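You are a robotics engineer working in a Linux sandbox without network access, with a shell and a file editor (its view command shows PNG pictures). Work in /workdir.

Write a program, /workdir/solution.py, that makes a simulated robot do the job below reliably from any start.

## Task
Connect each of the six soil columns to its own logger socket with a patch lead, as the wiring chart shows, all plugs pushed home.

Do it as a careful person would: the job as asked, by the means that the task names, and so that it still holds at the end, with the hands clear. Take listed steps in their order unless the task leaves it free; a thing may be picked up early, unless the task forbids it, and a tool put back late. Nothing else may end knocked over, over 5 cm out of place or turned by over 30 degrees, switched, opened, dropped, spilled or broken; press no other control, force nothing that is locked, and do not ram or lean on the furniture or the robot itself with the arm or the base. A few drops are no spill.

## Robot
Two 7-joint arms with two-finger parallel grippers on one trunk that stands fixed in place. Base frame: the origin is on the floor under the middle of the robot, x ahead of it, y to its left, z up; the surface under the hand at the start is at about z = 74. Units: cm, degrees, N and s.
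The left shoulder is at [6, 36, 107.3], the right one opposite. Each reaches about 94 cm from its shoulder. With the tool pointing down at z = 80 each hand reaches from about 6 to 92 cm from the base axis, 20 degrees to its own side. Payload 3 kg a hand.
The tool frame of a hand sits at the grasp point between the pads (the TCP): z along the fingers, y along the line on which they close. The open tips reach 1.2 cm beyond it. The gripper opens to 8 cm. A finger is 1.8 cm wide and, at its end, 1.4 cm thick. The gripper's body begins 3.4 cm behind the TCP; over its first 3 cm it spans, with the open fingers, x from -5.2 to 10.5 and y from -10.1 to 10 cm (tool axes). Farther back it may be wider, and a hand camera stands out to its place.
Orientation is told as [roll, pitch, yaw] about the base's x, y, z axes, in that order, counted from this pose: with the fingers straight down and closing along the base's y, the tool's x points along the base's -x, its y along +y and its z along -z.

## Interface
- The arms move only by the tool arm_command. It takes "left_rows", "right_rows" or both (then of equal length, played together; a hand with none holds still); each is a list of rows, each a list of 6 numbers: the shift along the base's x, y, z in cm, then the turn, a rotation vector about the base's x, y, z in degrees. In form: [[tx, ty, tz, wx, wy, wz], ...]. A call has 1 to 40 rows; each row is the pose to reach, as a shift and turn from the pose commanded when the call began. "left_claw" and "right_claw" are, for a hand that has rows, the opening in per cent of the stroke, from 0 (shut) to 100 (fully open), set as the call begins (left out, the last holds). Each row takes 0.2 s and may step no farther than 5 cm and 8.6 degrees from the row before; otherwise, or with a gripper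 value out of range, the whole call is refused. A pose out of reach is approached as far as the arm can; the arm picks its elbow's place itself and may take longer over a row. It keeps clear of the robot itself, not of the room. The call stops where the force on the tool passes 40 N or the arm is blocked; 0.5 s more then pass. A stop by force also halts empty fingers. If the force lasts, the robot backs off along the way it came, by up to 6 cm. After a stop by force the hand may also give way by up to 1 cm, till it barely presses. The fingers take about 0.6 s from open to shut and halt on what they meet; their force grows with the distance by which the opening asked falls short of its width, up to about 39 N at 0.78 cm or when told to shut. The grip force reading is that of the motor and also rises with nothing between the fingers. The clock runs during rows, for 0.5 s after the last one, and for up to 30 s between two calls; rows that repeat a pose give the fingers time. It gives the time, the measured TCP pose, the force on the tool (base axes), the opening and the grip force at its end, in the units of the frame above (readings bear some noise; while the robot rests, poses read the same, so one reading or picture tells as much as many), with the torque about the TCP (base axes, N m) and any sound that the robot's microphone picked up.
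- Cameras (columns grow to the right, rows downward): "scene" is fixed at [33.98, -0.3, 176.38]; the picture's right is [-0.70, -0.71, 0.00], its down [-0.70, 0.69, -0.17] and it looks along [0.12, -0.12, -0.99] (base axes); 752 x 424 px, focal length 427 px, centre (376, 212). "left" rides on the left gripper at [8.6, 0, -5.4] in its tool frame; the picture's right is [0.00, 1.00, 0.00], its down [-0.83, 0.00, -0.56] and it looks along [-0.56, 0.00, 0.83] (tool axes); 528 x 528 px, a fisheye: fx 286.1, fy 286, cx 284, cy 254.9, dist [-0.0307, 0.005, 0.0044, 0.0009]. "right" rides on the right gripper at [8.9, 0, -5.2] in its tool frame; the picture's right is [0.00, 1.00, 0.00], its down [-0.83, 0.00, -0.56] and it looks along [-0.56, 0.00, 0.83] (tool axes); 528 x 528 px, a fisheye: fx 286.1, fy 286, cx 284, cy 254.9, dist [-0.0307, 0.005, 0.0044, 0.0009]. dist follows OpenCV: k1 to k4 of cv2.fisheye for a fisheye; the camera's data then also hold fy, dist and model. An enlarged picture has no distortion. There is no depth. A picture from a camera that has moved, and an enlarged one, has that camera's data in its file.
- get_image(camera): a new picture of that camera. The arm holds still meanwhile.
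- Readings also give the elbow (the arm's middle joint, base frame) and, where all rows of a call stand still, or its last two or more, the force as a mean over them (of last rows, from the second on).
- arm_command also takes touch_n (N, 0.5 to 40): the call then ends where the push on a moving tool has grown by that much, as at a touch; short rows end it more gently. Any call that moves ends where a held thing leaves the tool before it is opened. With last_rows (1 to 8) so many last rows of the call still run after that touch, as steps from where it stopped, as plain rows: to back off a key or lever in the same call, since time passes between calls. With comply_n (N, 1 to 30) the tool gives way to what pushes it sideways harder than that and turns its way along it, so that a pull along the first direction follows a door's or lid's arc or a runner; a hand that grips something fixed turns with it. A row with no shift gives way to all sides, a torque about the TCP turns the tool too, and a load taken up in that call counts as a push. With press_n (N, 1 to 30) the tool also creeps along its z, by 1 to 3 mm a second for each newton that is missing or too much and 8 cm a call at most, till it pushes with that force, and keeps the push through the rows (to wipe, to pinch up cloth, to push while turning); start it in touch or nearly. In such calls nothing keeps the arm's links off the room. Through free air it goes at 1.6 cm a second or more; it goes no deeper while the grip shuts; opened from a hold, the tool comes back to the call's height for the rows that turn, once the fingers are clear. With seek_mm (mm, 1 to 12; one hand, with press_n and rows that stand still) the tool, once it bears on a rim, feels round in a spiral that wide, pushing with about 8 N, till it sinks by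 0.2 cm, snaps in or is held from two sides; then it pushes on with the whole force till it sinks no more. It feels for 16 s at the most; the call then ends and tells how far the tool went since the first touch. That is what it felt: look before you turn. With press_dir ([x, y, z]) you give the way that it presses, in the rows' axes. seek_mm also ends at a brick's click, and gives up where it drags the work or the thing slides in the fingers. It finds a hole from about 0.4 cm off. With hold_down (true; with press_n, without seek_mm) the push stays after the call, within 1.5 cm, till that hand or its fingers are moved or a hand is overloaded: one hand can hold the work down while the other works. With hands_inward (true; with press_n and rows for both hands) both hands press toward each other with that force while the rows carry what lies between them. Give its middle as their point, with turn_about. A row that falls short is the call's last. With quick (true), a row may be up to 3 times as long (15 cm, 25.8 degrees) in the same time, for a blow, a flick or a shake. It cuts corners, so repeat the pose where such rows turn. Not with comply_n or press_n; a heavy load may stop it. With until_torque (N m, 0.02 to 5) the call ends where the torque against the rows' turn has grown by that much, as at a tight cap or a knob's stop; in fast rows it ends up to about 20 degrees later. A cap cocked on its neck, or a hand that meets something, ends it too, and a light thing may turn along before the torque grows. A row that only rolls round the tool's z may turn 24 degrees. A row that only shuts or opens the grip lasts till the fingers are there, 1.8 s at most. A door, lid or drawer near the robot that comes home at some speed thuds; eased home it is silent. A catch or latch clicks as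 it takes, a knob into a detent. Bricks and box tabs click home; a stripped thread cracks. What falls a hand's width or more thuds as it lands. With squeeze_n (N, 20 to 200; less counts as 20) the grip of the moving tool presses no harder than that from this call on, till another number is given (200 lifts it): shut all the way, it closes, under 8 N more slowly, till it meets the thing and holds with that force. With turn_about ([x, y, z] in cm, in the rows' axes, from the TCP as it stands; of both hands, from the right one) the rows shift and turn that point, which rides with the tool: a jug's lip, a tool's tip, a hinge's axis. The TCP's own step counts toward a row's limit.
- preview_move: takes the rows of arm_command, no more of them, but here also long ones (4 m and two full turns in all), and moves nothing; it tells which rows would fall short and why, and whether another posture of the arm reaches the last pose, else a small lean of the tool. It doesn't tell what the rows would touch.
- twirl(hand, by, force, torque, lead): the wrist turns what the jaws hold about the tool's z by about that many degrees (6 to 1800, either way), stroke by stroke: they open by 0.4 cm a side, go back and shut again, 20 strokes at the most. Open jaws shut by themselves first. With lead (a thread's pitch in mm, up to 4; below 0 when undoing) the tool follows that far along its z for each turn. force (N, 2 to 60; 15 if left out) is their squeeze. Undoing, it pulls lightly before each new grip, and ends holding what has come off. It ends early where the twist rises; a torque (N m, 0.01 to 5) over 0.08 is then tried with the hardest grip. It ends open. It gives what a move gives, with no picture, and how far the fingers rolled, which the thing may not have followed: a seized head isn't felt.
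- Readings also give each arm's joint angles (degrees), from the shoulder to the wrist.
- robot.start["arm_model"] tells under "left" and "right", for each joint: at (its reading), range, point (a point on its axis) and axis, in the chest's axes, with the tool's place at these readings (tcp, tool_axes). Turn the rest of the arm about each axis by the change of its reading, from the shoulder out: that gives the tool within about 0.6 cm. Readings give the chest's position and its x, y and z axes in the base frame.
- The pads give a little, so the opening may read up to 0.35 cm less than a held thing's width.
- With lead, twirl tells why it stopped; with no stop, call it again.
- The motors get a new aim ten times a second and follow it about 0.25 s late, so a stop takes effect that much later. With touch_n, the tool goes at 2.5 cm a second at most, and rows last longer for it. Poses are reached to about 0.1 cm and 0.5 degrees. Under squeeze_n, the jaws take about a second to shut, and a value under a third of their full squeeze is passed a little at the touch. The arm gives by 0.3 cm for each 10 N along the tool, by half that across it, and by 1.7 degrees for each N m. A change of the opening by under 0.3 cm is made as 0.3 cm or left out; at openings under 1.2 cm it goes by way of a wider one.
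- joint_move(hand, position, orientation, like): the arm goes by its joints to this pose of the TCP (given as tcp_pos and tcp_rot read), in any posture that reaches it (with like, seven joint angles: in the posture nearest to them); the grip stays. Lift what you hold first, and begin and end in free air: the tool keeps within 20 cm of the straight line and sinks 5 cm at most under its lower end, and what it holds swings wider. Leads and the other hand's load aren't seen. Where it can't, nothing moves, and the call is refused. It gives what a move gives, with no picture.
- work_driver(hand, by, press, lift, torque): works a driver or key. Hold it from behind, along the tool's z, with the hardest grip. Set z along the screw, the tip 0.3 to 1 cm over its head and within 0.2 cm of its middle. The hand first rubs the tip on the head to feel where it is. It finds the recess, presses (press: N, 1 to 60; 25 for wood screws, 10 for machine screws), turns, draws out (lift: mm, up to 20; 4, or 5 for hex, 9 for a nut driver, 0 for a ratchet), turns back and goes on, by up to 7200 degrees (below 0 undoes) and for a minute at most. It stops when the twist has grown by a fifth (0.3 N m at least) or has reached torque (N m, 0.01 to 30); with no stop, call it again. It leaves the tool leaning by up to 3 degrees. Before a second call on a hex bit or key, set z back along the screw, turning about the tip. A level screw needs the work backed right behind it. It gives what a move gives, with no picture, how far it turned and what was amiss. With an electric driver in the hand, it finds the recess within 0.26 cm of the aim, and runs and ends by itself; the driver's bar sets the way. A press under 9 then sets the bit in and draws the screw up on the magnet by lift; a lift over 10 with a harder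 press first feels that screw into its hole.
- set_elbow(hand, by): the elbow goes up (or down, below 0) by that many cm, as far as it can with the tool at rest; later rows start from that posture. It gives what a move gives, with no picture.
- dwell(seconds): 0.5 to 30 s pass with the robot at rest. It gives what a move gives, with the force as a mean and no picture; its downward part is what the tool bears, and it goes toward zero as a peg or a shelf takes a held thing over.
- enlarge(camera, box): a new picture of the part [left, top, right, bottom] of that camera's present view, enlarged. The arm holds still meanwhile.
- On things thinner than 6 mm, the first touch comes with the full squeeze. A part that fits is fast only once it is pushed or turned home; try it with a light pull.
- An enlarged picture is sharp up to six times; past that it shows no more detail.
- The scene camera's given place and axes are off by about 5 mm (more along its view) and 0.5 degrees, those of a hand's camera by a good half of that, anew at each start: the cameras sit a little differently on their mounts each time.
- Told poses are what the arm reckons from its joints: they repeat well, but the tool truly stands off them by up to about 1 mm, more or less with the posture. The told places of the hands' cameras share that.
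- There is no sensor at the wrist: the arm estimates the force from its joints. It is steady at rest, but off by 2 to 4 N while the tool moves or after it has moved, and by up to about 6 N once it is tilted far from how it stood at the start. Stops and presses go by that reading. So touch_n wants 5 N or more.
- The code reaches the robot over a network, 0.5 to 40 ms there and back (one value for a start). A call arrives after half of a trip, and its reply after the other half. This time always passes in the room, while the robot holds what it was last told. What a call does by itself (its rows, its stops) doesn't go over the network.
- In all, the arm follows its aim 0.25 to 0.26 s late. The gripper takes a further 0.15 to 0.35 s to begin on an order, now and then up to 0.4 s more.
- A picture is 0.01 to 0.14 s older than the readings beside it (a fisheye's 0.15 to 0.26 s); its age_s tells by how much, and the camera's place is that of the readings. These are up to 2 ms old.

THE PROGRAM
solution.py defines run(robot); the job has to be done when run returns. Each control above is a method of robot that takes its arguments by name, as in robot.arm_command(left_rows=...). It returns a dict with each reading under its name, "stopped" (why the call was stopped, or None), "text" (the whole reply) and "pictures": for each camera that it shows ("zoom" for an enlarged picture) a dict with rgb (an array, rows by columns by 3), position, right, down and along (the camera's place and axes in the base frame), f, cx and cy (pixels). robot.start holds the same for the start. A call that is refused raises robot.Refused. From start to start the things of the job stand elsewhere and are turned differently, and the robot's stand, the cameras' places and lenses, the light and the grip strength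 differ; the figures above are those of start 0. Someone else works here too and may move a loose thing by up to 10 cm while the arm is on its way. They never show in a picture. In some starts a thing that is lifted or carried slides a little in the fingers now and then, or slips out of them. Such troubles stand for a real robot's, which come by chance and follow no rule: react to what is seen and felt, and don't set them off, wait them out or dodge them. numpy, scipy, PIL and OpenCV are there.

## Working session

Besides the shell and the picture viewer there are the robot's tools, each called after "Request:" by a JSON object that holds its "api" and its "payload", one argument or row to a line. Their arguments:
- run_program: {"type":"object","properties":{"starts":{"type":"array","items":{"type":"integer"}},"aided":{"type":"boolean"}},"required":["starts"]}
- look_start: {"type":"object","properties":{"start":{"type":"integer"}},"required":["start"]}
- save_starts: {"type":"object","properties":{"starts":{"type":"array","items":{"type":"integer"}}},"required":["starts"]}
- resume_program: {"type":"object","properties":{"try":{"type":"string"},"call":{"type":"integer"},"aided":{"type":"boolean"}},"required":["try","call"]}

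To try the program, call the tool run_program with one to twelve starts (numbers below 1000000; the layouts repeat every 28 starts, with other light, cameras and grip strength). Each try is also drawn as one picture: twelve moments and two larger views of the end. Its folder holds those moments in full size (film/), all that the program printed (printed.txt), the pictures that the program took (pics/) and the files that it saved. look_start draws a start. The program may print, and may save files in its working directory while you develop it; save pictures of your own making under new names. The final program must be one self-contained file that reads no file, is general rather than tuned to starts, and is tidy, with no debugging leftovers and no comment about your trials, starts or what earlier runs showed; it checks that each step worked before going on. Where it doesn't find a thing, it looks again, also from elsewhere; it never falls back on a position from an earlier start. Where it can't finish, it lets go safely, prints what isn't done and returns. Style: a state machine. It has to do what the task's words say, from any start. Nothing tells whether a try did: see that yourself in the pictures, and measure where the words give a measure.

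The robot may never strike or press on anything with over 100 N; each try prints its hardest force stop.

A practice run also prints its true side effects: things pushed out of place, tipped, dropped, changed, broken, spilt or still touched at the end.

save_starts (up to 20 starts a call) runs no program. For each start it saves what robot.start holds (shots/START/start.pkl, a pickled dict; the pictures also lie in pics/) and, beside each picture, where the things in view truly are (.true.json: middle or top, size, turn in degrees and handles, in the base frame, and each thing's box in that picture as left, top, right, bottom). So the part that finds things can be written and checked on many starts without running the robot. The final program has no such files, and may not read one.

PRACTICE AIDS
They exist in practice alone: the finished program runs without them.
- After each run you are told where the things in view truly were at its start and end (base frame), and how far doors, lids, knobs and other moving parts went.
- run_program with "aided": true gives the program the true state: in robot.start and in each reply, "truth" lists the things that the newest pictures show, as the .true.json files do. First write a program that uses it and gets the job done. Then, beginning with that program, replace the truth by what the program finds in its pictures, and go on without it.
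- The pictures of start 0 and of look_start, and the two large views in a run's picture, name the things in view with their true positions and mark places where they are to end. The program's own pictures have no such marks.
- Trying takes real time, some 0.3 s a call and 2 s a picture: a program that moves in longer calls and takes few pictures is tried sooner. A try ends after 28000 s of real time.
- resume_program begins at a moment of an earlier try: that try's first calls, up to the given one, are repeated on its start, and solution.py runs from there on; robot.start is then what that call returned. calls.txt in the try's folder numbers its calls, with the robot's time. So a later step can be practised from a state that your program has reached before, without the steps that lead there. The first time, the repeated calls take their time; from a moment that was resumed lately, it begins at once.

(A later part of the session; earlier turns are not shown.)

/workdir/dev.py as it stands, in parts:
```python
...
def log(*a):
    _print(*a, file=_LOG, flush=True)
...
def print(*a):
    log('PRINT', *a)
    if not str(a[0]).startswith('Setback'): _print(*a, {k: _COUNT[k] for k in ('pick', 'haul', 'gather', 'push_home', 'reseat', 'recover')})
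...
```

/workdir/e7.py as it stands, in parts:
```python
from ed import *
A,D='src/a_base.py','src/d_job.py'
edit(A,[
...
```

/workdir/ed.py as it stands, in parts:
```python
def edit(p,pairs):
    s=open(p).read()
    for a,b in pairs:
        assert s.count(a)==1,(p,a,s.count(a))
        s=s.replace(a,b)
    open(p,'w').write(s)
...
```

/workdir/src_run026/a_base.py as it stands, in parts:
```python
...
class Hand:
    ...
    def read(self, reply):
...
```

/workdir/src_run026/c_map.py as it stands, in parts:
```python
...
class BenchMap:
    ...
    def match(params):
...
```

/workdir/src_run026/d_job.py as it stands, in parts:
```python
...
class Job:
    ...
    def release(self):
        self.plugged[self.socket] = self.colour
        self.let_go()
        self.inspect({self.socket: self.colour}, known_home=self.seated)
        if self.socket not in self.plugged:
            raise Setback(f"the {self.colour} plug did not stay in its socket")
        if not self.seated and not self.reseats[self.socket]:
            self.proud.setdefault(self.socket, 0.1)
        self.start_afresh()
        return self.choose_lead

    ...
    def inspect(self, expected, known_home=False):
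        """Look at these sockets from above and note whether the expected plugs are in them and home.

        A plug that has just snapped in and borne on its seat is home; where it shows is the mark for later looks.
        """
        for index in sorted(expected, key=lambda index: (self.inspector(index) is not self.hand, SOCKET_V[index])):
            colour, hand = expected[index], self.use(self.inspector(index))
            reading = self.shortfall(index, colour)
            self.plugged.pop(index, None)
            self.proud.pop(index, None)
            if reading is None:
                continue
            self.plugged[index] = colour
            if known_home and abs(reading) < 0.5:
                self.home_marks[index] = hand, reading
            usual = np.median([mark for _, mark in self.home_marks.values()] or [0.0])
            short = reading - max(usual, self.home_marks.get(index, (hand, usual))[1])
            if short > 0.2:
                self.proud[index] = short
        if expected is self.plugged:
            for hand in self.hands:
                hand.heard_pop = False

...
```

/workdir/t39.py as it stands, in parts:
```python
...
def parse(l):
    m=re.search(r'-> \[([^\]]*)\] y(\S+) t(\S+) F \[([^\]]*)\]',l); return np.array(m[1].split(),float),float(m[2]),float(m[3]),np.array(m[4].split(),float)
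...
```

```bash
cd /workdir && sed -n 1,90p runs/027_start124/log.txt | cut -c1-220; sed -n 125,166p runs/027_start124/log.txt | cut -c1-220
```

```text
== calibrate None socket None plug None
#1 t1 l calibrate n3  gap>8.0 -> [ 57.62  16.28 102.46] y0.0 t-0.0 F [ 0.  -0.1  0.1] gap 8.01    
#2 pic l measure_mount<calibrate
   measure_mount ([-0.09, -0.04, -0.05], 0.82)
#3 t2 r calibrate n3  gap>8.0 -> [ 47.61 -29.51 103.25] y0.0 t-0.0 F [ 0.  -0.1 -0.1] gap 8.01    
#4 pic r measure_mount<calibrate
   measure_mount ([0.37, -0.38, -0.55], 0.93)
== find_rig None socket None plug None
#5 pic l find_rig
#6 pic r find_rig
#7 t6 l retire<park<use n14   -> [ 40.    50.01 107.97] y0.0 t-0.0 F [ 0.2  0.  -1.5] gap 8.01    
#8 t9 r view_from<find_rig n10   -> [ 67.57 -21.95 104.99] y0.2 t15.1 F [0.4 0.  0.4] gap 8.01    
#9 pic r view_from<find_rig
#10 t12 r retire<park<use n14   -> [ 39.99 -50.04 108.05] y0.0 t0.1 F [ 0.7 -0.2  0.3] gap 8.01    
#11 t16 l view_from<find_rig n19   -> [ 67.59  -2.06 105.01] y0.1 t15.0 F [ 0.7 -0.5  0.6] gap 8.01    
#12 pic l view_from<find_rig
== measure_rig None socket None plug None
#13 t18 l view_from<measure_rig n7   -> [61.58 -5.95 92.  ] y0.1 t15.0 F [0.9 0.2 1.2] gap 8.01    
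#14 t22 l view_from<measure_rig n5 {'touch_n': 10.0}  -> [61.61 -5.99 84.06] y0.1 t15.0 F [-0.2 -0.2 -2.2] gap 8.01    
#15 pic l view_from<measure_rig
#16 t25 l view_from<measure_rig n9   -> [61.63 12.   91.96] y-0.4 t15.0 F [-0.6 -0.1  0.4] gap 8.01    
#17 t29 l view_from<measure_rig n4 {'touch_n': 10.0}  -> [61.58 12.   83.98] y0.1 t15.0 F [-0.7  0.6  0.5] gap 8.01    
#18 pic l view_from<measure_rig
#19 t33 l retire<park<use n18   -> [ 39.96  49.94 108.04] y0.0 t0.2 F [ 2.1 -1.5  1.1] gap 8.01    
#20 t36 r view_from<measure_rig n14   -> [ 61.63 -17.96  91.96] y0.0 t14.8 F [-0.3  0.2 -0.4] gap 8.01    
#21 t40 r view_from<measure_rig n4 {'touch_n': 10.0}  -> [ 61.59 -18.08  84.05] y0.0 t14.8 F [-0.1 -0.2 -0.3] gap 8.01    
#22 pic r view_from<measure_rig
#23 t43 r view_from<measure_rig n9   -> [ 61.62 -35.98  91.94] y-0.2 t15.1 F [-0.4 -0.3  0.2] gap 8.01    
#24 t47 r view_from<measure_rig n4 {'touch_n': 10.0}  -> [ 61.6  -35.95  84.03] y-0.2 t15.1 F [ 1.2 -1.2  0.3] gap 8.01    
#25 pic r view_from<measure_rig
== read_chart None socket None plug None
#26 t51 r view_from<read_chart n10   -> [ 68.08 -24.02 104.97] y0.3 t14.9 F [ 0.5 -1.2 -0.5] gap 8.01    
#27 pic r view_from<read_chart
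#28 t54 r retire<park<use n14   -> [ 39.96 -49.98 107.99] y-0.1 t0.2 F [0.3 0.8 0.3] gap 8.01    
#29 t58 l view_from<read_chart n19   -> [6.8120e+01 5.0000e-02 1.0494e+02] y0.1 t14.7 F [ 0.9  1.7 -0.5] gap 8.01    
#30 pic l view_from<read_chart
   match_soils ((2, 0, 4, 1, 5, 3), 0.08, 0.13)
   match_soils ((2, 0, 4, 1, 5, 3), 0.07, 0.13)
== plan_wiring None socket None plug None
#31 t61 l retire<overview<plan_wiring n8   -> [ 58.06   3.99 100.04] y0.0 t-15.0 F [ 0.4 -0.2  0.7] gap 8.01    
#32 pic l overview<plan_wiring
#33 t67 l retire<park<use n17   -> [ 39.99  50.01 107.99] y0.1 t0.1 F [-0.3  0.2  0.4] gap 8.01    
#34 t70 r retire<overview<plan_wiring n12   -> [ 58.14 -27.97 100.  ] y0.3 t-15.1 F [-0.7  0.5 -1.1] gap 8.01    
#35 pic r overview<plan_wiring
   order_leads (red, purple, green)
   order_leads (blue, orange, yellow)
== survey red socket 8 plug None
#36 t76 r retire<overview<survey n13   -> [ 58.09   4.84 100.02] y-0.1 t-15.0 F [-0.1 -1.2 -0.5] gap 8.01    
#37 pic r overview<survey
   loose_plugs (([51.27, 1.47, 74.6], -90.00, 0.85, 0.00), ([55.37, 1.48, 74.6], -88.00, 0.79, 0.00))
   is_covered False
   is_covered False
   is_hemmed_in False
== pick red socket 8 plug ([-16.7, 13.47, 0.6], -88.00, 0.79)
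#38 t81 r retire<park<use n19   -> [ 39.97 -50.02 108.02] y0.1 t0.1 F [-0.7  0.  -1.7] gap 8.01    
#39 t85 l pick n17  gap>2.3 -> [55.4   2.42 91.99] y-87.8 t21.9 F [ 1.5  0.7 -0.5] gap 2.34    
#40 t89 l pick n5 {'touch_n': 10.0} gap>2.3 -> [55.33  2.44 82.62] y-88.3 t22.0 F [ 0.7 -0.9 -0.1] gap 2.34    
#41 pic l close_map<pick
   loose_plugs (([55.42, 1.73, 74.6], -90.00, 0.83, 0.00), ([51.47, 1.62, 74.6], -90.00, 0.65, 0.00))
#42 t93 l grasp<pick n3 {'touch_n': 10.0}  -> [55.74  2.73 78.92] y-89.8 t21.9 F [ 0.7  0.2 -2. ] gap 2.34    
#43 t96 l grasp<pick n8 {'touch_n': 7.0}  -> [55.77  2.62 76.3 ] y-90.3 t22.4 F [ 2.1 -0.3  0. ] gap 2.34    
#44 t97 l grasp<pick n6 {'touch_n': 7.0}  -> [55.8   2.71 75.93] y-89.9 t21.9 F [1.  1.4 0.7] gap 2.34    
#45 t99 l set_gap<grasp<pick n6  gap>0.0 -> [55.8   2.71 75.92] y-89.9 t21.9 F [1.1 1.5 0.7] gap 1.09    
#46 t102 l draw_out<pick n3 {'touch_n': 10.0}  -> [55.76  6.35 76.64] y-89.7 t21.8 F [ 1.9 -0.4 -0.8] gap 1.09    
#47 t104 l hover<pick n3 {'touch_n': 10.0}  -> [55.76  6.41 79.89] y-89.8 t21.9 F [ 1.1 -0.9 -1.6] gap 1.09    
#48 pic l snagged_finger<pick
   snagged_finger 0
== carry red socket 8 plug ([-16.7, 13.47, 0.6], -88.00, 0.79)
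#49 t111 l carry n17 {'touch_n': 10.0}  -> [64.6   5.98 83.5 ] y-0.1 t21.8 F [ 1.4  0.6 -2.4] gap 1.09    
== insert red socket 8 plug ([-16.7, 13.47, 0.6], -88.00, 0.79)
#50 t114 l insert n5 {'touch_n': 10.0}  -> [66.15  6.01 79.57] y0.3 t21.8 F [ 1.3  0.1 -0.7] gap 1.09    
#51 pic l insert
   fit_plug ([0.07, -0.2, 0.6], 0.59)
#52 t115 l insert n4 {'touch_n': 10.0}  -> [67.58  6.04 79.73] y0.2 t22.4 F [ 0.8  1.4 -1.8] gap 1.09    
#53 t121 l insert n5 {'press_n': 29.0, 'press_dir': [0.9999993074739085, 0.001176882196015871, 0.0], 'seek_mm': 6}  -> [69.83  5.96 79.83] y-0.2 t19.9 F [ 1.7 -0.8 -0.6] gap 1.09 stopped in row 5 (left hand): it sank and
== push_home red socket 8 plug ([-16.7, 13.47, 0.6], -88.00, 0.79)
#54 t123 l push_home n8   -> [69.84  5.95 79.83] y-0.3 t19.4 F [-21.9   4.4   5.2] gap 1.09    
#55 t124 l push_home n3   -> [69.83  5.95 79.81] y-0.2 t19.8 F [-2.6  0.7  1.7] gap 1.09    
== release red socket 8 plug ([-16.7, 13.47, 0.6], -88.00, 0.79)
#56 t126 l set_gap<let_go<release n6  gap>2.3 -> [69.96  5.94 79.82] y-0.2 t19.8 F [ 0.8  0.4 -0.9] gap 2.29    
#57 t130 l hover<let_go<release n4 {'touch_n': 10.0}  -> [70.    5.97 86.38] y0.1 t19.7 F [ 0.   0.1 -1.5] gap 2.29    
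#58 pic l snagged_finger<let_go<release
   snagged_finger 0
#59 t131 l shortfall<inspect<release n5   -> [67.01  6.02 92.05] y-0.3 t0.2 F [-0.3  0.1 -0.1] gap 2.29    
#60 pic l shortfall<inspect<release
   shortfall 0.23
== survey red socket 4 plug ([-16.7, 13.47, 0.6], -88.00, 0.79)
#61 t134 l retire<overview<survey n8   -> [ 58.15   1.52 100.01] y0.3 t-15.0 F [-0.7 -0.2  1.6] gap 2.29    
#62 pic l overview<survey
   loose_plugs (([50.78, -0.13, 74.6], -76.00, 0.89, 0.00))
#83 t188 r set_gap<grasp<pick n6  gap>0.0 -> [49.87  0.74 75.94] y-77.8 t21.9 F [ 1.4 -0.7 -0.1] gap 1.07    
#84 t190 r hover<pick n3 {'touch_n': 10.0}  -> [49.82  0.75 79.95] y-78.0 t21.9 F [ 0.  -0.1 -0.4] gap 1.07    
#85 pic r snagged_finger<pick
   snagged_finger 0
== carry red socket 4 plug ([-21.6, 11.57, 0.6], -81.00, 0.87)
#86 t203 r carry n16 {'touch_n': 10.0}  -> [ 64.61 -17.51  83.51] y0.3 t22.0 F [ 0.1  0.7 -1.1] gap 1.07    
== insert red socket 4 plug ([-21.6, 11.57, 0.6], -81.00, 0.87)
#87 t206 r insert n5 {'touch_n': 10.0}  -> [ 66.13 -17.54  79.57] y0.0 t22.0 F [ 0.3 -0.7 -0.1] gap 1.07    
#88 pic r insert
   fit_plug ([0.24, -0.2, 1.77], 0.41)
#89 t208 r insert n4 {'touch_n': 10.0}  -> [ 67.51 -17.47  79.68] y0.2 t22.0 F [-0.2 -1.1 -0.2] gap 1.07    
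#90 t212 r insert n5 {'press_n': 29.0, 'press_dir': [0.9999993074739085, 0.001176882196015871, 0.0], 'seek_mm': 6}  -> [ 69.64 -17.56  79.81] y-0.1 t19.7 F [-0.5  0.   0.2] gap 1.07 stopped in row 5 (right hand): it sank
== push_home red socket 4 plug ([-21.6, 11.57, 0.6], -81.00, 0.87)
#91 t214 r push_home n8   -> [ 69.66 -17.56  79.82] y0.1 t19.3 F [-21.5  -1.7   5.4] gap 1.07    
#92 t215 r push_home n3   -> [ 69.65 -17.57  79.8 ] y0.0 t19.5 F [-2.9  0.2  0.7] gap 1.07    
== release red socket 4 plug ([-21.6, 11.57, 0.6], -81.00, 0.87)
#93 t217 r set_gap<let_go<release n6  gap>2.3 -> [ 69.75 -17.56  79.81] y0.0 t19.5 F [0.8 0.6 0.2] gap 2.26    
#94 t221 r hover<let_go<release n4 {'touch_n': 10.0}  -> [ 69.77 -17.6   86.4 ] y-0.3 t19.8 F [ 0.2 -0.7  0.2] gap 2.26    
#95 pic r snagged_finger<let_go<release
   snagged_finger 0
#96 t222 r shortfall<inspect<release n5   -> [ 67.12 -17.52  92.  ] y0.0 t0.1 F [-0.7 -0.2 -0.8] gap 2.26    
#97 pic r shortfall<inspect<release
   shortfall 0.53
== reseat red socket 4 plug ([-21.6, 11.57, 0.6], -81.00, 0.87)
#98 t225 r retire<reseat n7   -> [ 60.06 -17.55  95.96] y0.5 t-0.2 F [ 0.1 -0.1 -1.2] gap 2.26    
#99 t226 r reseat n6  gap>2.3 -> [ 69.88 -17.49  92.03] y-0.3 t21.8 F [ 0.3 -0.5  1.1] gap 2.26    
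#100 t230 r reseat n4 {'touch_n': 10.0} gap>2.3 -> [ 69.86 -17.52  85.46] y0.3 t22.3 F [-0.5 -0.2  0.8] gap 2.26    
#101 t232 r grasp<reseat n3 {'touch_n': 10.0}  -> [ 69.91 -17.52  82.5 ] y0.0 t22.1 F [-0.3  0.8 -0.1] gap 2.26    
#102 t234 r grasp<reseat n8 {'touch_n': 7.0}  -> [ 69.9  -17.52  79.9 ] y-0.2 t21.7 F [-0.3 -0.9  0. ] gap 2.26    
#103 t236 r grasp<reseat n7 {'touch_n': 7.0}  -> [ 69.89 -17.54  79.43] y0.3 t22.2 F [ 0.2 -0.3  0.1] gap 2.26    
#104 t238 r set_gap<grasp<reseat n6  gap>0.0 -> [ 69.88 -17.56  79.43] y0.3 t22.2 F [-0.5 -1.3  0.2] gap 1.12    
== push_home red socket 4 plug ([-21.6, 11.57, 0.6], -81.00, 0.87)
#105 t240 r push_home n8   -> [ 69.89 -17.57  79.45] y0.3 t21.8 F [-21.9  -4.9   5. ] gap 1.09    
#106 t241 r push_home n3   -> [ 69.89 -17.57  79.43] y0.2 t22.1 F [-4.1 -2.8  0.8] gap 1.09    
== release red socket 4 plug ([-21.6, 11.57, 0.6], -81.00, 0.87)
#107 t244 r set_gap<let_go<release n6  gap>2.3 -> [ 69.89 -17.57  79.43] y0.1 t22.1 F [ 0.  -0.4  0.2] gap 2.29    
#108 t247 r hover<let_go<release n4 {'touch_n': 10.0}  -> [ 69.92 -17.57  86.47] y0.1 t22.1 F [0.5 0.9 0.4] gap 2.29    
#109 pic r snagged_finger<let_go<release
   snagged_finger 0
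#110 t249 r shortfall<inspect<release n5   -> [ 67.16 -17.48  92.02] y0.3 t-0.0 F [-0.6 -0.2 -0.5] gap 2.29    
#111 pic r shortfall<inspect<release
   shortfall 0.58
```

```bash
cd /workdir && cat > t42.py <<'E'
import glob,re,sys,numpy as np
rows=[]
for d in sorted(glob.glob('runs/0[12]*_start*')):
    try: L=open(d+'/log.txt').read().split('\n')
    except: continue
    if int(d[5:8])<18: continue
    r={'l':[],'r':[]};h=None;m=[]
    for l in L:
        a=re.match(r'#\d+ pic (.) ',l)
        if a: h=a.group(1)
        if l.startswith('   shortfall') and 'None' not in l: r[h].append(float(l.split()[1]))
        if l.startswith('   measure_mount'): m.append(l[17:])
    if r['l'] and r['r']: print(d[5:],'%.2f %.2f'%(np.median(r['l']),np.median(r['r'])),m)
E
python3 t42.py
```

```text
018_start66 0.23 0.28 ['([-0.16, 0.03, 0.29], 0.90)', '([0.09, -0.12, -0.54], 0.83)']
018_start67 0.23 0.18 ['([-0.42, 0.06, 0.43], 0.83)', '([-0.17, -0.04, 0.01], 0.72)']
018_start68 0.03 0.08 ['([-0.1, -0.11, -0.3], 0.93)', '([-0.53, 0.06, 0.04], 0.67)']
018_start69 0.21 0.21 ['([-0.22, -0.23, -0.07], 0.94)', '([0.02, -0.07, -0.32], 0.79)']
018_start70 0.28 0.21 ['([0.06, 0.19, 0.4], 0.93)', '([0.0, 0.28, -0.32], 0.75)']
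018_start71 0.08 0.08 ['([-0.1, 0.2, 0.07], 0.96)', '([0.1, -0.05, -0.5], 0.90)']
018_start72 0.33 0.23 ['([0.06, -0.21, -0.03], 0.93)', '([-0.24, 0.05, -0.32], 0.94)']
018_start73 0.26 0.18 ['([0.04, 0.27, -0.21], 0.83)', '([-0.19, -0.02, -0.18], 0.71)']
018_start74 0.28 0.28 ['([-0.27, -0.03, -0.27], 0.93)', '([-0.23, 0.25, 0.19], 0.78)']
018_start75 0.23 0.18 ['([0.05, 0.27, -0.26], 0.94)', '([0.09, -0.01, -0.2], 0.83)']
018_start76 0.23 0.33 ['([-0.45, -0.0, 0.29], 0.93)', '([0.05, 0.38, -0.0], 0.85)']
018_start77 0.15 0.18 ['([-0.23, -0.1, -0.17], 0.72)', '([0.05, -0.2, -0.59], 0.81)']
019_start78 0.13 0.18 ['([0.36, 0.2, -0.41], 0.96)', '([0.53, 0.07, -0.5], 0.96)']
019_start79 0.03 0.03 ['([-0.19, 0.04, -0.24], 0.96)', '([-0.28, -0.07, -0.0], 0.75)']
019_start80 0.23 0.18 ['([-0.14, 0.14, -0.11], 0.93)', '([-0.02, 0.06, -0.21], 0.69)']
019_start81 0.28 0.18 ['([0.1, -0.27, -0.04], 0.96)', '([0.27, -0.08, 0.02], 0.81)']
019_start82 0.23 0.13 ['([0.12, 0.06, 0.08], 0.72)', '([-0.39, 0.0, 0.19], 0.78)']
019_start83 0.18 0.23 ['([-0.29, -0.04, -0.14], 0.94)', '([0.12, -0.05, -0.38], 0.94)']
019_start84 0.08 0.03 ['([-0.23, -0.21, -0.06], 0.96)', '([0.2, 0.38, -0.52], 0.62)']
019_start85 0.28 0.23 ['([-0.43, 0.25, 0.74], 0.81)', '([-0.1, -0.19, 0.18], 0.90)']
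019_start86 0.18 0.11 ['([0.24, 0.35, -0.98], 0.86)', '([-0.1, -0.15, -0.1], 0.85)']
019_start87 0.26 0.23 ['([-0.49, -0.17, 0.53], 0.82)', '([-0.16, 0.04, -0.42], 0.88)']
019_start88 0.23 0.18 ['([-0.07, -0.16, -0.11], 0.94)', '([-0.74, -0.03, 0.02], 0.74)']
019_start89 0.21 0.23 ['([-0.1, 0.4, 0.14], 0.94)', '([-0.46, 0.28, 0.29], 0.67)']
020_start100 0.28 0.31 ['([-0.06, -0.18, 0.61], 0.86)', '([-0.24, -0.22, 0.34], 0.82)']
020_start101 0.23 0.23 ['([-0.27, 0.3, 0.52], 0.89)', '([-0.11, 0.3, -0.01], 0.79)']
020_start90 0.23 0.18 ['([-0.18, 0.0, -0.14], 0.93)', '([0.0, 0.22, -0.09], 0.75)']
020_start91 0.13 0.18 ['([-0.04, 0.08, -0.29], 0.81)', '([-0.22, -0.01, 0.09], 0.78)']
020_start92 0.21 0.13 ['([-0.39, 0.2, 0.68], 0.94)', '([-0.19, -0.08, 0.13], 0.88)']
020_start93 0.33 0.28 ['([0.13, -0.12, 0.12], 0.82)', '([-0.1, -0.31, -0.36], 0.88)']
020_start94 0.18 0.18 ['([-0.14, -0.07, 0.34], 0.96)', '([0.46, -0.18, -0.7], 0.92)']
020_start95 0.18 0.21 ['([-0.01, 0.05, -0.47], 0.85)', '([-0.51, 0.03, 0.43], 0.69)']
020_start96 0.18 0.18 ['([-0.36, -0.06, 0.13], 0.92)', '([-0.06, 0.08, 0.09], 0.93)']
020_start97 0.31 0.21 ['([0.47, -0.2, -0.57], 0.97)', '([-0.21, -0.11, 0.01], 0.78)']
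020_start98 0.13 0.26 ['([0.28, 0.38, -0.31], 0.93)', '([0.18, -0.37, -0.42], 0.89)']
020_start99 0.31 0.18 ['([-0.03, -0.25, -0.03], 0.94)', '([-0.04, -0.18, 0.22], 0.72)']
021_start102 0.28 0.33 ['([-0.53, -0.13, 0.48], 0.94)', '([0.13, 0.1, -0.14], 0.88)']
021_start103 0.23 0.13 ['([-0.01, 0.07, 0.46], 0.92)', '([-0.35, 0.02, 0.1], 0.78)']
021_start104 0.31 0.28 ['([0.01, 0.25, 0.09], 0.83)', '([0.08, -0.03, -0.1], 0.78)']
021_start105 0.23 0.18 ['([0.05, -0.17, -0.06], 0.83)', '([-0.26, 0.18, -0.03], 0.62)']
021_start106 0.08 0.13 ['([0.16, 0.02, 0.2], 0.96)', '([-0.18, 0.12, -0.26], 0.64)']
021_start107 0.21 0.23 ['([0.19, 0.08, 0.09], 0.96)', '([-0.09, 0.04, -0.3], 0.67)']
021_start108 0.26 0.21 ['([-0.29, -0.21, 0.55], 0.76)', '([-0.77, 0.15, 0.47], 0.67)']
021_start109 0.15 0.06 ['([0.29, 0.03, -0.76], 0.96)', '([-0.4, 0.22, -0.07], 0.75)']
021_start110 0.28 0.23 ['([-0.2, 0.58, 0.05], 0.89)', '([0.16, 0.2, -0.47], 0.78)']
021_start111 0.33 0.28 ['([-0.08, 0.15, 0.15], 0.97)', '([-0.14, 0.07, 0.17], 0.82)']
021_start112 0.23 0.18 ['([-0.01, 0.07, 0.14], 0.96)', '([0.03, 0.11, -0.53], 0.71)']
021_start114 0.26 0.23 ['([0.03, 0.06, 0.32], 0.86)', '([-0.19, -0.18, -0.48], 0.90)']
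026_start106 0.21 0.18 ['([0.16, 0.02, 0.2], 0.96)', '([-0.18, 0.12, -0.26], 0.64)']
026_start109 0.11 0.03 ['([0.29, 0.03, -0.76], 0.96)', '([-0.4, 0.22, -0.07], 0.75)']
026_start134 0.26 0.26 ['([-0.33, -0.01, -0.36], 0.93)', '([0.21, 0.25, -0.29], 0.76)']
026_start137 0.21 0.26 ['([-0.3, 0.34, -0.47], 0.86)', '([-0.36, -0.05, 0.2], 0.78)']
026_start162 0.28 0.23 ['([-0.03, -0.11, -0.36], 0.96)', '([-0.43, 0.18, 0.2], 0.72)']
026_start165 0.18 0.18 ['([-0.43, 0.15, 0.41], 0.89)', '([0.05, -0.12, -0.12], 0.75)']
027_start113 0.18 0.13 ['([-0.81, 0.11, 0.41], 0.86)', '([-0.2, -0.34, -0.02], 0.92)']
027_start115 0.18 0.18 ['([-0.25, 0.22, 0.56], 0.96)', '([0.06, -0.13, -0.21], 0.81)']
027_start116 0.13 0.13 ['([-0.44, -0.07, 0.31], 0.78)', '([0.21, -0.27, -0.26], 0.71)']
027_start117 0.03 0.08 ['([-0.08, 0.07, -0.32], 0.90)', '([-0.14, -0.31, -0.29], 0.81)']
027_start118 0.21 0.18 ['([-0.14, -0.13, 0.45], 0.89)', '([0.18, 0.01, -0.37], 0.79)']
027_start119 0.35 0.33 ['([-0.38, -0.1, 0.17], 0.94)', '([-0.07, 0.34, 0.13], 0.69)']
027_start120 0.18 0.11 ['([-0.24, 0.16, 0.37], 0.96)', '([-0.22, -0.01, -0.33], 0.71)']
027_start121 0.43 0.28 ['([-0.17, -0.13, 0.45], 0.94)', '([0.23, -0.09, -0.28], 0.90)']
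027_start122 0.26 0.28 ['([-0.18, -0.05, -0.26], 0.96)', '([-0.09, 0.01, -0.32], 0.86)']
027_start123 0.31 0.33 ['([-0.11, 0.17, -0.23], 0.96)', '([-0.18, -0.17, -0.42], 0.96)']
027_start124 0.23 0.53 ['([-0.09, -0.04, -0.05], 0.82)', '([0.37, -0.38, -0.55], 0.93)']
027_start125 0.26 0.21 ['([-0.28, -0.12, -0.07], 0.82)', '([0.27, 0.06, -0.27], 0.74)']
```

```bash
cd /workdir && cat > e8.py <<'E'
from ed import edit
edit('src/d_job.py', [
("""        self.inspect({self.socket: self.colour}, known_home=self.seated)
""","""        self.inspect({self.socket: self.colour}, known_home=self.seated and not self.hand.heard_pop)
"""),
("""            if known_home and abs(reading) < 0.5:
                self.home_marks[index] = hand, reading
            usual = np.median([mark for _, mark in self.home_marks.values()] or [0.0])
""","""            if known_home and abs(reading) < 0.8:
                self.home_marks[index] = hand, reading
            usual = np.median([mark for seen_by, mark in self.home_marks.values() if seen_by is hand] or [0.0])
"""),
])
E
python3 e8.py && python3 build.py dev.py && sed -n 412,445p src/d_job.py && python3 st.py 027_start115 027_start121 027_start122 027_start119 027_start116| grep -E "####|haul|!!|reseat" | cut -c1-200
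```

```text
1562 lines

    def tethers(self):
        """The sockets that hold the present lead."""
        return [index for index, colour in self.plugged.items() if colour == self.colour]

    def hugs_rig(self, plugs):
        return any(self.rig.flat(plug.xyz).real > -12.0 and not self.has_room(grip_pose(plug), 0.5) for plug in plugs)

    def is_hemmed_in(self):
        """Whether the present lead is all loose and lies too close to the rig for the hand, or so far under
        a connected lead that a carried plug would wind it round that one."""
        if self.tethers() or not self.loose:
            return False
        bench, crossings = self.bench, self.bench.crossings(self.colour, self.loose)
        on_plugs = self.strands & np.any([bench.patch(plug.xyz, plug.yaw, (-2.4, 2.2), 0.4) for plug in self.loose], axis=0)
        return self.hugs_rig(self.loose) or any(
            np.count_nonzero(crossings[colour][:, 0] > -18.5) > 2 or bench.area(on_plugs & bench.leads[colour]) > 0.15
            for colour in self.plugged.values())

    def home_pose(self, index, short=0.0):
        """The hand's pose that holds a plug in this socket, that far short of home."""
        return grip_pose(self.rig.seated_plug(index, short))

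    def has_room(self, pose, margin, gap=3.0):
        return hand_clearance(self.rig, pose, self.plugged, gap) > margin

    def hand_for(self, *poses, bias=6.0):
        """The hand that gets to all these poses most easily, with a bias to the working one; or None."""
        able = [hand for hand in self.hands if hand.strain(*poses) < OUT_OF_REACH]
        return min(able, default=None,
                   key=lambda hand: hand.strain(*poses) + 15.0 * self.misses[hand] - bias * (hand is self.hand))

    def use(self, hand):
        """Make this the working hand, with the other one out of the way."""
##### 027_start115
@90 haul pu6 [65,-14,-76°] [61,-14,-71°] f l L27 h0.2
@205 haul or9 [61,-24,67°] [64,-25,75°] f r L27 h0.3
@269 haul bl11 [54,-26,93°] [56,-25,85°] CC r L15 GATHER
@283 haul bl11 [59,-13,83°] [57,-14,83°] C r L27 h0.2
@347 haul ye10 [51,-27,52°] [44,-24,70°] ff r L5
##### 027_start121
@37 haul pu8 [58,-14,-113°] [61,-16,-111°]  l L26 h0.2
@105 haul gr6 [52,-10,-89°] [48,-10,-90°] fC l L27 h0.2
@171 haul re7 [41,-3,-64°] [43,-2,-54°] CC r L5 GATHER
@186 haul re7 [54,-15,-52°] [53,-16,-49°] CC l L28 h0.2
@306 haul or11 [58,-20,51°] [60,-25,54°] f r L25 h0.7
##### 027_start122
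@37 haul or9 [71,-3,114°] [75,-2,114°]  r L28 h0.3
@102 haul bl11 [59,-6,76°] [63,-7,75°] ff r L27 h0.3
@166 haul ye10 [49,-4,71°] [53,-6,68°] Cf r L5
@189 haul ye5 [53,-6,68°] C r L5 h0.2
@231 haul pu8 [69,8,-116°] [72,6,-118°]  l L28 h0.2
@298 pick gr6 (-18,6,-75°,.91) ff !!308 the left hand did not get to [69.5 32.9 83.5]
@316 haul gr6 [56,2,-73°] [65,17,-25°] Cf l L20 h0.2
@383 haul re7 [53,9,-116°] [50,10,-121°] ff l L27 h0.2
##### 027_start119
@37 haul or9 [65,-22,57°] [68,-23,60°]  r L28 h0.2
@54 pick or9 (-12,-9,92°,.78) ff !!68 the orange plug has turned in the fingers
@100 haul or1 [62,-19,82°]  r L5 h0.3
@143 haul bl11 [53,-18,84°] [59,-20,64°] ff r L24 h4.4
@256 haul pu8 [64,5,-91°] [68,4,-102°]  l L20 h0.8
@300 haul pu4 [68,4,-58°]  l L22 h0.5 SNAG315
@324 haul pu4 [59,10,-112°]  l L21 h4.1
##### 027_start116
@37 haul or9 [54,-4,101°] [58,-3,99°] f r L26 h0.2
@79 reseat or1 [44,-11,92°] f ok
@125 haul bl11 [55,-13,53°] [62,-15,50°]  r L27 h0.5
@189 haul ye10 [50,-18,98°] [48,-16,79°] CC r L26 h0.2
@305 haul pu6 [58,7,-102°] [62,6,-93°]  l L27 h0.2
@369 haul re7 [47,9,-84°] [47,7,-67°] fC l L28 h0.2
```

```bash
cd /workdir && cat > t43.py <<'E'
import ast,re,sys
src=open('/tmp/plain.py').read()
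tree=ast.parse(src)
names=re.findall(r'[A-Za-z_][A-Za-z_0-9]*',src)
from collections import Counter
c=Counter(names)
defs=set()
for n in ast.walk(tree):
    if isinstance(n,(ast.FunctionDef,ast.ClassDef)): defs.add(n.name)
    if isinstance(n,ast.Name) and isinstance(n.ctx,ast.Store): defs.add(n.id)
    if isinstance(n,ast.Attribute) and isinstance(n.ctx,ast.Store): defs.add(n.attr)
    if isinstance(n,(ast.Import,ast.ImportFrom)):
        for a in n.names: defs.add(a.asname or a.name)
    if isinstance(n,ast.arg): defs.add(n.arg)
print('once:',sorted(d for d in defs if c[d]<2))
# unused locals / args
for f in ast.walk(tree):
    if isinstance(f,ast.FunctionDef):
        st={n.id for n in ast.walk(f) if isinstance(n,ast.Name) and isinstance(n.ctx,ast.Store)}|{a.arg for a in f.args.args}
        ld={n.id for n in ast.walk(f) if isinstance(n,ast.Name) and isinstance(n.ctx,ast.Load)}
        u=st-ld-{'_','self'}
        if u: print(f.name,u)
# attributes stored never loaded
st={n.attr for n in ast.walk(tree) if isinstance(n,ast.Attribute) and isinstance(n.ctx,ast.Store)}
ld={n.attr for n in ast.walk(tree) if isinstance(n,ast.Attribute) and isinstance(n.ctx,ast.Load)}
print('attrs',st-ld)
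print('long',[(i+1,len(l)) for i,l in enumerate(src.split('\n')) if len(l)>120])
E
cat build.py; cat src/a_base.py src/b_rig.py src/c_map.py src/d_job.py > /tmp/plain.py; python3 t43.py
```

```text
import sys, glob
parts=sorted(glob.glob('src/*.py'))
s=''.join(open(p).read() for p in parts)
for extra in sys.argv[1:]: s+='\n'+open(extra).read()
compile(s,'solution.py','exec')
open('solution.py','w').write(s); print(len(s.split('\n')),'lines')
once: ['LOGGER_SOCKETS']
attrs set()
long [(174, 134), (180, 121), (221, 122), (513, 122), (573, 126), (587, 123), (630, 123), (640, 123), (679, 121), (700, 128), (702, 125), (755, 126), (758, 124), (759, 122), (771, 130), (776, 121), (782, 121), (786, 125), (794, 123), (901, 123), (963, 133), (964, 123), (1011, 131), (1021, 137), (1023, 132), (1042, 122), (1058, 122), (1081, 126), (1140, 123), (1156, 127), (1184, 121), (1196, 123), (1214, 124), (1310, 121), (1362, 126), (1419, 121), (1420, 125), (1432, 129), (1437, 121), (1440, 134)]
```

```bash
cd /workdir && for f in src/*.py; do awk -v f=$(basename $f) 'length($0)>120{print f":"NR": "$0}' $f; done
```

```text
a_base.py:174:             return max(extension, 50.0) + 0.3 * max(abs(twist) - 110.0, 0.0) + 25.0 * folded + OUT_OF_REACH * (extension > ARM_LENGTH)
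a_base.py:180:                  *map(float, Rotation.from_matrix(tool_axes(pose.yaw, pose.tilt) @ self.axes.T).as_rotvec(degrees=True))]
a_base.py:221:         """Go to a pose with nothing in the hand, by way of a height that clears the columns; below that, feel the way."""
b_rig.py:171:     top = grid(rig.point(COLUMN_U, SOCKET_V[index], SOIL_HEIGHT), rig.inward, (-1.2, 1.2), rig.leftward, (-1.2, 1.2), 0.2)
c_map.py:45:         self.leads = {colour: mask & self.seen & (cv2.dilate(cv2.erode(mask.astype(np.uint8), wide), wide, iterations=2) == 0)
c_map.py:59:         return ((self.rig.local(self.in_line(points, self.points[0, 0, 2]))[..., :2] - self.corner) / self.cell)[..., ::-1]
c_map.py:102:             self.stamp(body, box_corners(centre, axis, (-1.25, 1.25), 0.58 - self.cell / 2, 0.58 - self.cell), 1.0, origin)
c_map.py:112:             return Plug(self.in_line(middle + shift, z), wrap(yaw), float(scores[row, column]) - 0.003 * abs(pitch), pitch)
c_map.py:151:         support = np.where(own, np.minimum(1.3 + 3.0 * depth, 1.9), 0.8 * (self.coloured | self.dark)).astype(np.float32)
c_map.py:172:         points = self.points[0, 0] + self.cell * (np.outer(best.real, self.rig.inward) + np.outer(best.imag, self.rig.leftward))
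c_map.py:174:         return [Spot(point, bearing(-tangent), first + step * k) for k, (point, tangent) in enumerate(zip(points, tangents))]
c_map.py:227:     relative = cv2.GaussianBlur(cv2.resize(view.rgb, None, fx=0.5, fy=0.5, interpolation=cv2.INTER_AREA), (0, 0), 1.0) / white
c_map.py:230:     bounds = np.sort(view.project(middle + np.outer([-1.3, -0.9, -0.6, 0.6, 0.9, 1.3], side))[:, 0] / 2).astype(int).clip(0)
c_map.py:231:     left, _, within, _, right = (own[:, first:last].sum(axis=1, keepdims=True) for first, last in zip(bounds, bounds[1:]))
c_map.py:243:         parts = ((body[4:], on_top), (body[[0, 1, 4, 5]], on_body), (boot_outline(centre, axis), on_boot), (cable, 0.3 * on_body))
c_map.py:248:         return sum(gain[drawn == label].sum() for label, (_, gain) in enumerate(parts, 1)), np.count_nonzero(drawn) + 1.0
c_map.py:254:     trials = np.stack(np.meshgrid([0.0], np.linspace(-1, 1, 13), np.linspace(-1, 1, 11)), axis=-1).reshape(-1, 3) * slack
c_map.py:258:                         options={"initial_simplex": best + np.vstack([np.zeros(3), np.diag(slack) * size]), "maxfev": 120}).x
d_job.py:6:     return Pose(plug.xyz - GRIP_BACK * axis + rise * cross_axes(axis)[1], plug.yaw, GRIP_TILT + min(plug.pitch + 9.0, 0.0))
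d_job.py:113:         for u, w, places in ((-11.0, 10.0, (6.0, 24.0)), (-9.0, 8.0, (3.0, 15.0, 28.0)), (-13.0, 12.0, (9.0, 20.0, 31.0))):
d_job.py:175:             bends = [spot for spot in maps[queue[0]].trace(queue[0], plugs[queue[0]][0]) if abs(spot.length - LEAD_LENGTH / 2) < 1.0]
d_job.py:176:             if any(hand_clearance(self.rig, cable_pose(spot, self.rig.yaw, 18.0), [first_socket]) > 0.7 for spot in bends):
d_job.py:223:                 and not is_covered(self.bench, self.strands, plug) and self.hand_for(grip_pose(plug), self.home_pose(self.socket))]
d_job.py:233:             self.approach(hand.unwound(Pose(plug.xyz + 8.0 * UP - GRIP_BACK * heading(plug.yaw), plug.yaw, GRIP_TILT)), OPEN_GAP, "plug")
d_job.py:235:             found = [other for other in self.loose_plugs(bench, pitches=PLUG_PITCHES) if np.linalg.norm(other.xyz - plug.xyz) < 2.5]
d_job.py:254:         hand.go(Pose(rig.point(min(u, -12.0), v, 11.0), hand.yaw, GRIP_TILT), rig.pose(-11.0, goal, 11.0, tilt=GRIP_TILT),
d_job.py:270:             correction = np.clip(tilt + ENTRY_PITCH - pitch, 16.0, 34.0) - tilt if abs(pitch - ENTRY_PITCH) > 1.5 else 0.0
d_job.py:293:             self.seated = was_in and (hand.xyz - before) @ inward < 0.05 and (hand.stopped or hand.force @ inward < -SEATED_N)
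d_job.py:352:         hand.go(hand.shifted(4.0 * UP), *(Pose(self.rig.point(min(u, -12.0), v, w), grip.yaw, grip.tilt) for w in heights),
d_job.py:368:         self.approach(grip._replace(xyz=grip.xyz + 8.0 * UP), OPEN_GAP + 0.3 + np.linalg.norm(first.xyz - second.xyz), "plugs")
d_job.py:396:         print(f"Not connected: columns {undone}, counted from the left." if undone else "All six columns are connected.")
d_job.py:408:         return [colour for colour in self.wiring if self.open_sockets(colour) and self.lost_turns[colour] < self.MAX_TURNS]
d_job.py:426:         on_plugs = self.strands & np.any([bench.patch(plug.xyz, plug.yaw, (-2.4, 2.2), 0.4) for plug in self.loose], axis=0)
d_job.py:522:                 hand.set_gap(next((gap for gap in (FULL_GAP, 5.5, 3.5) if self.has_room(hand.pose, 0.1, gap)), OPEN_GAP))
d_job.py:574:             bench = BenchMap(view, self.rig, hand.white, (-6.0, 1.0), SOCKET_V[index] + np.array([-2.5, 2.5]), 0.05, SOCKET_W)
d_job.py:631:         held, bend, socket = place - length * way, place - LEG_LENGTH * way, 1j * SOCKET_V[(tethers or [self.socket])[0]]
d_job.py:632:         others, elbow_room = bench.others(self.colour), 7.0 + 10.0 * np.sin(np.radians(np.minimum(np.abs(yaw) + 15.0, 90.0)))
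d_job.py:644:         cost += 0.6 * (np.abs(bend.real - np.clip(bend.real, -29.0, -7.0)) + np.abs(bend.imag - np.clip(bend.imag, -46.0, 42.0)))
d_job.py:649:         height = np.minimum(length + 4.0, SOCKET_W + np.sqrt(np.maximum(slack ** 2 - np.abs(place - socket) ** 2, 12.0)))
d_job.py:652:         cost[(held.real < BENCH_EDGE_U + 1.0) | (np.abs(held.imag + 1.5) > 46.5) | (np.abs(hand.twist(grip) + turn) > 160.0)] = np.inf
```

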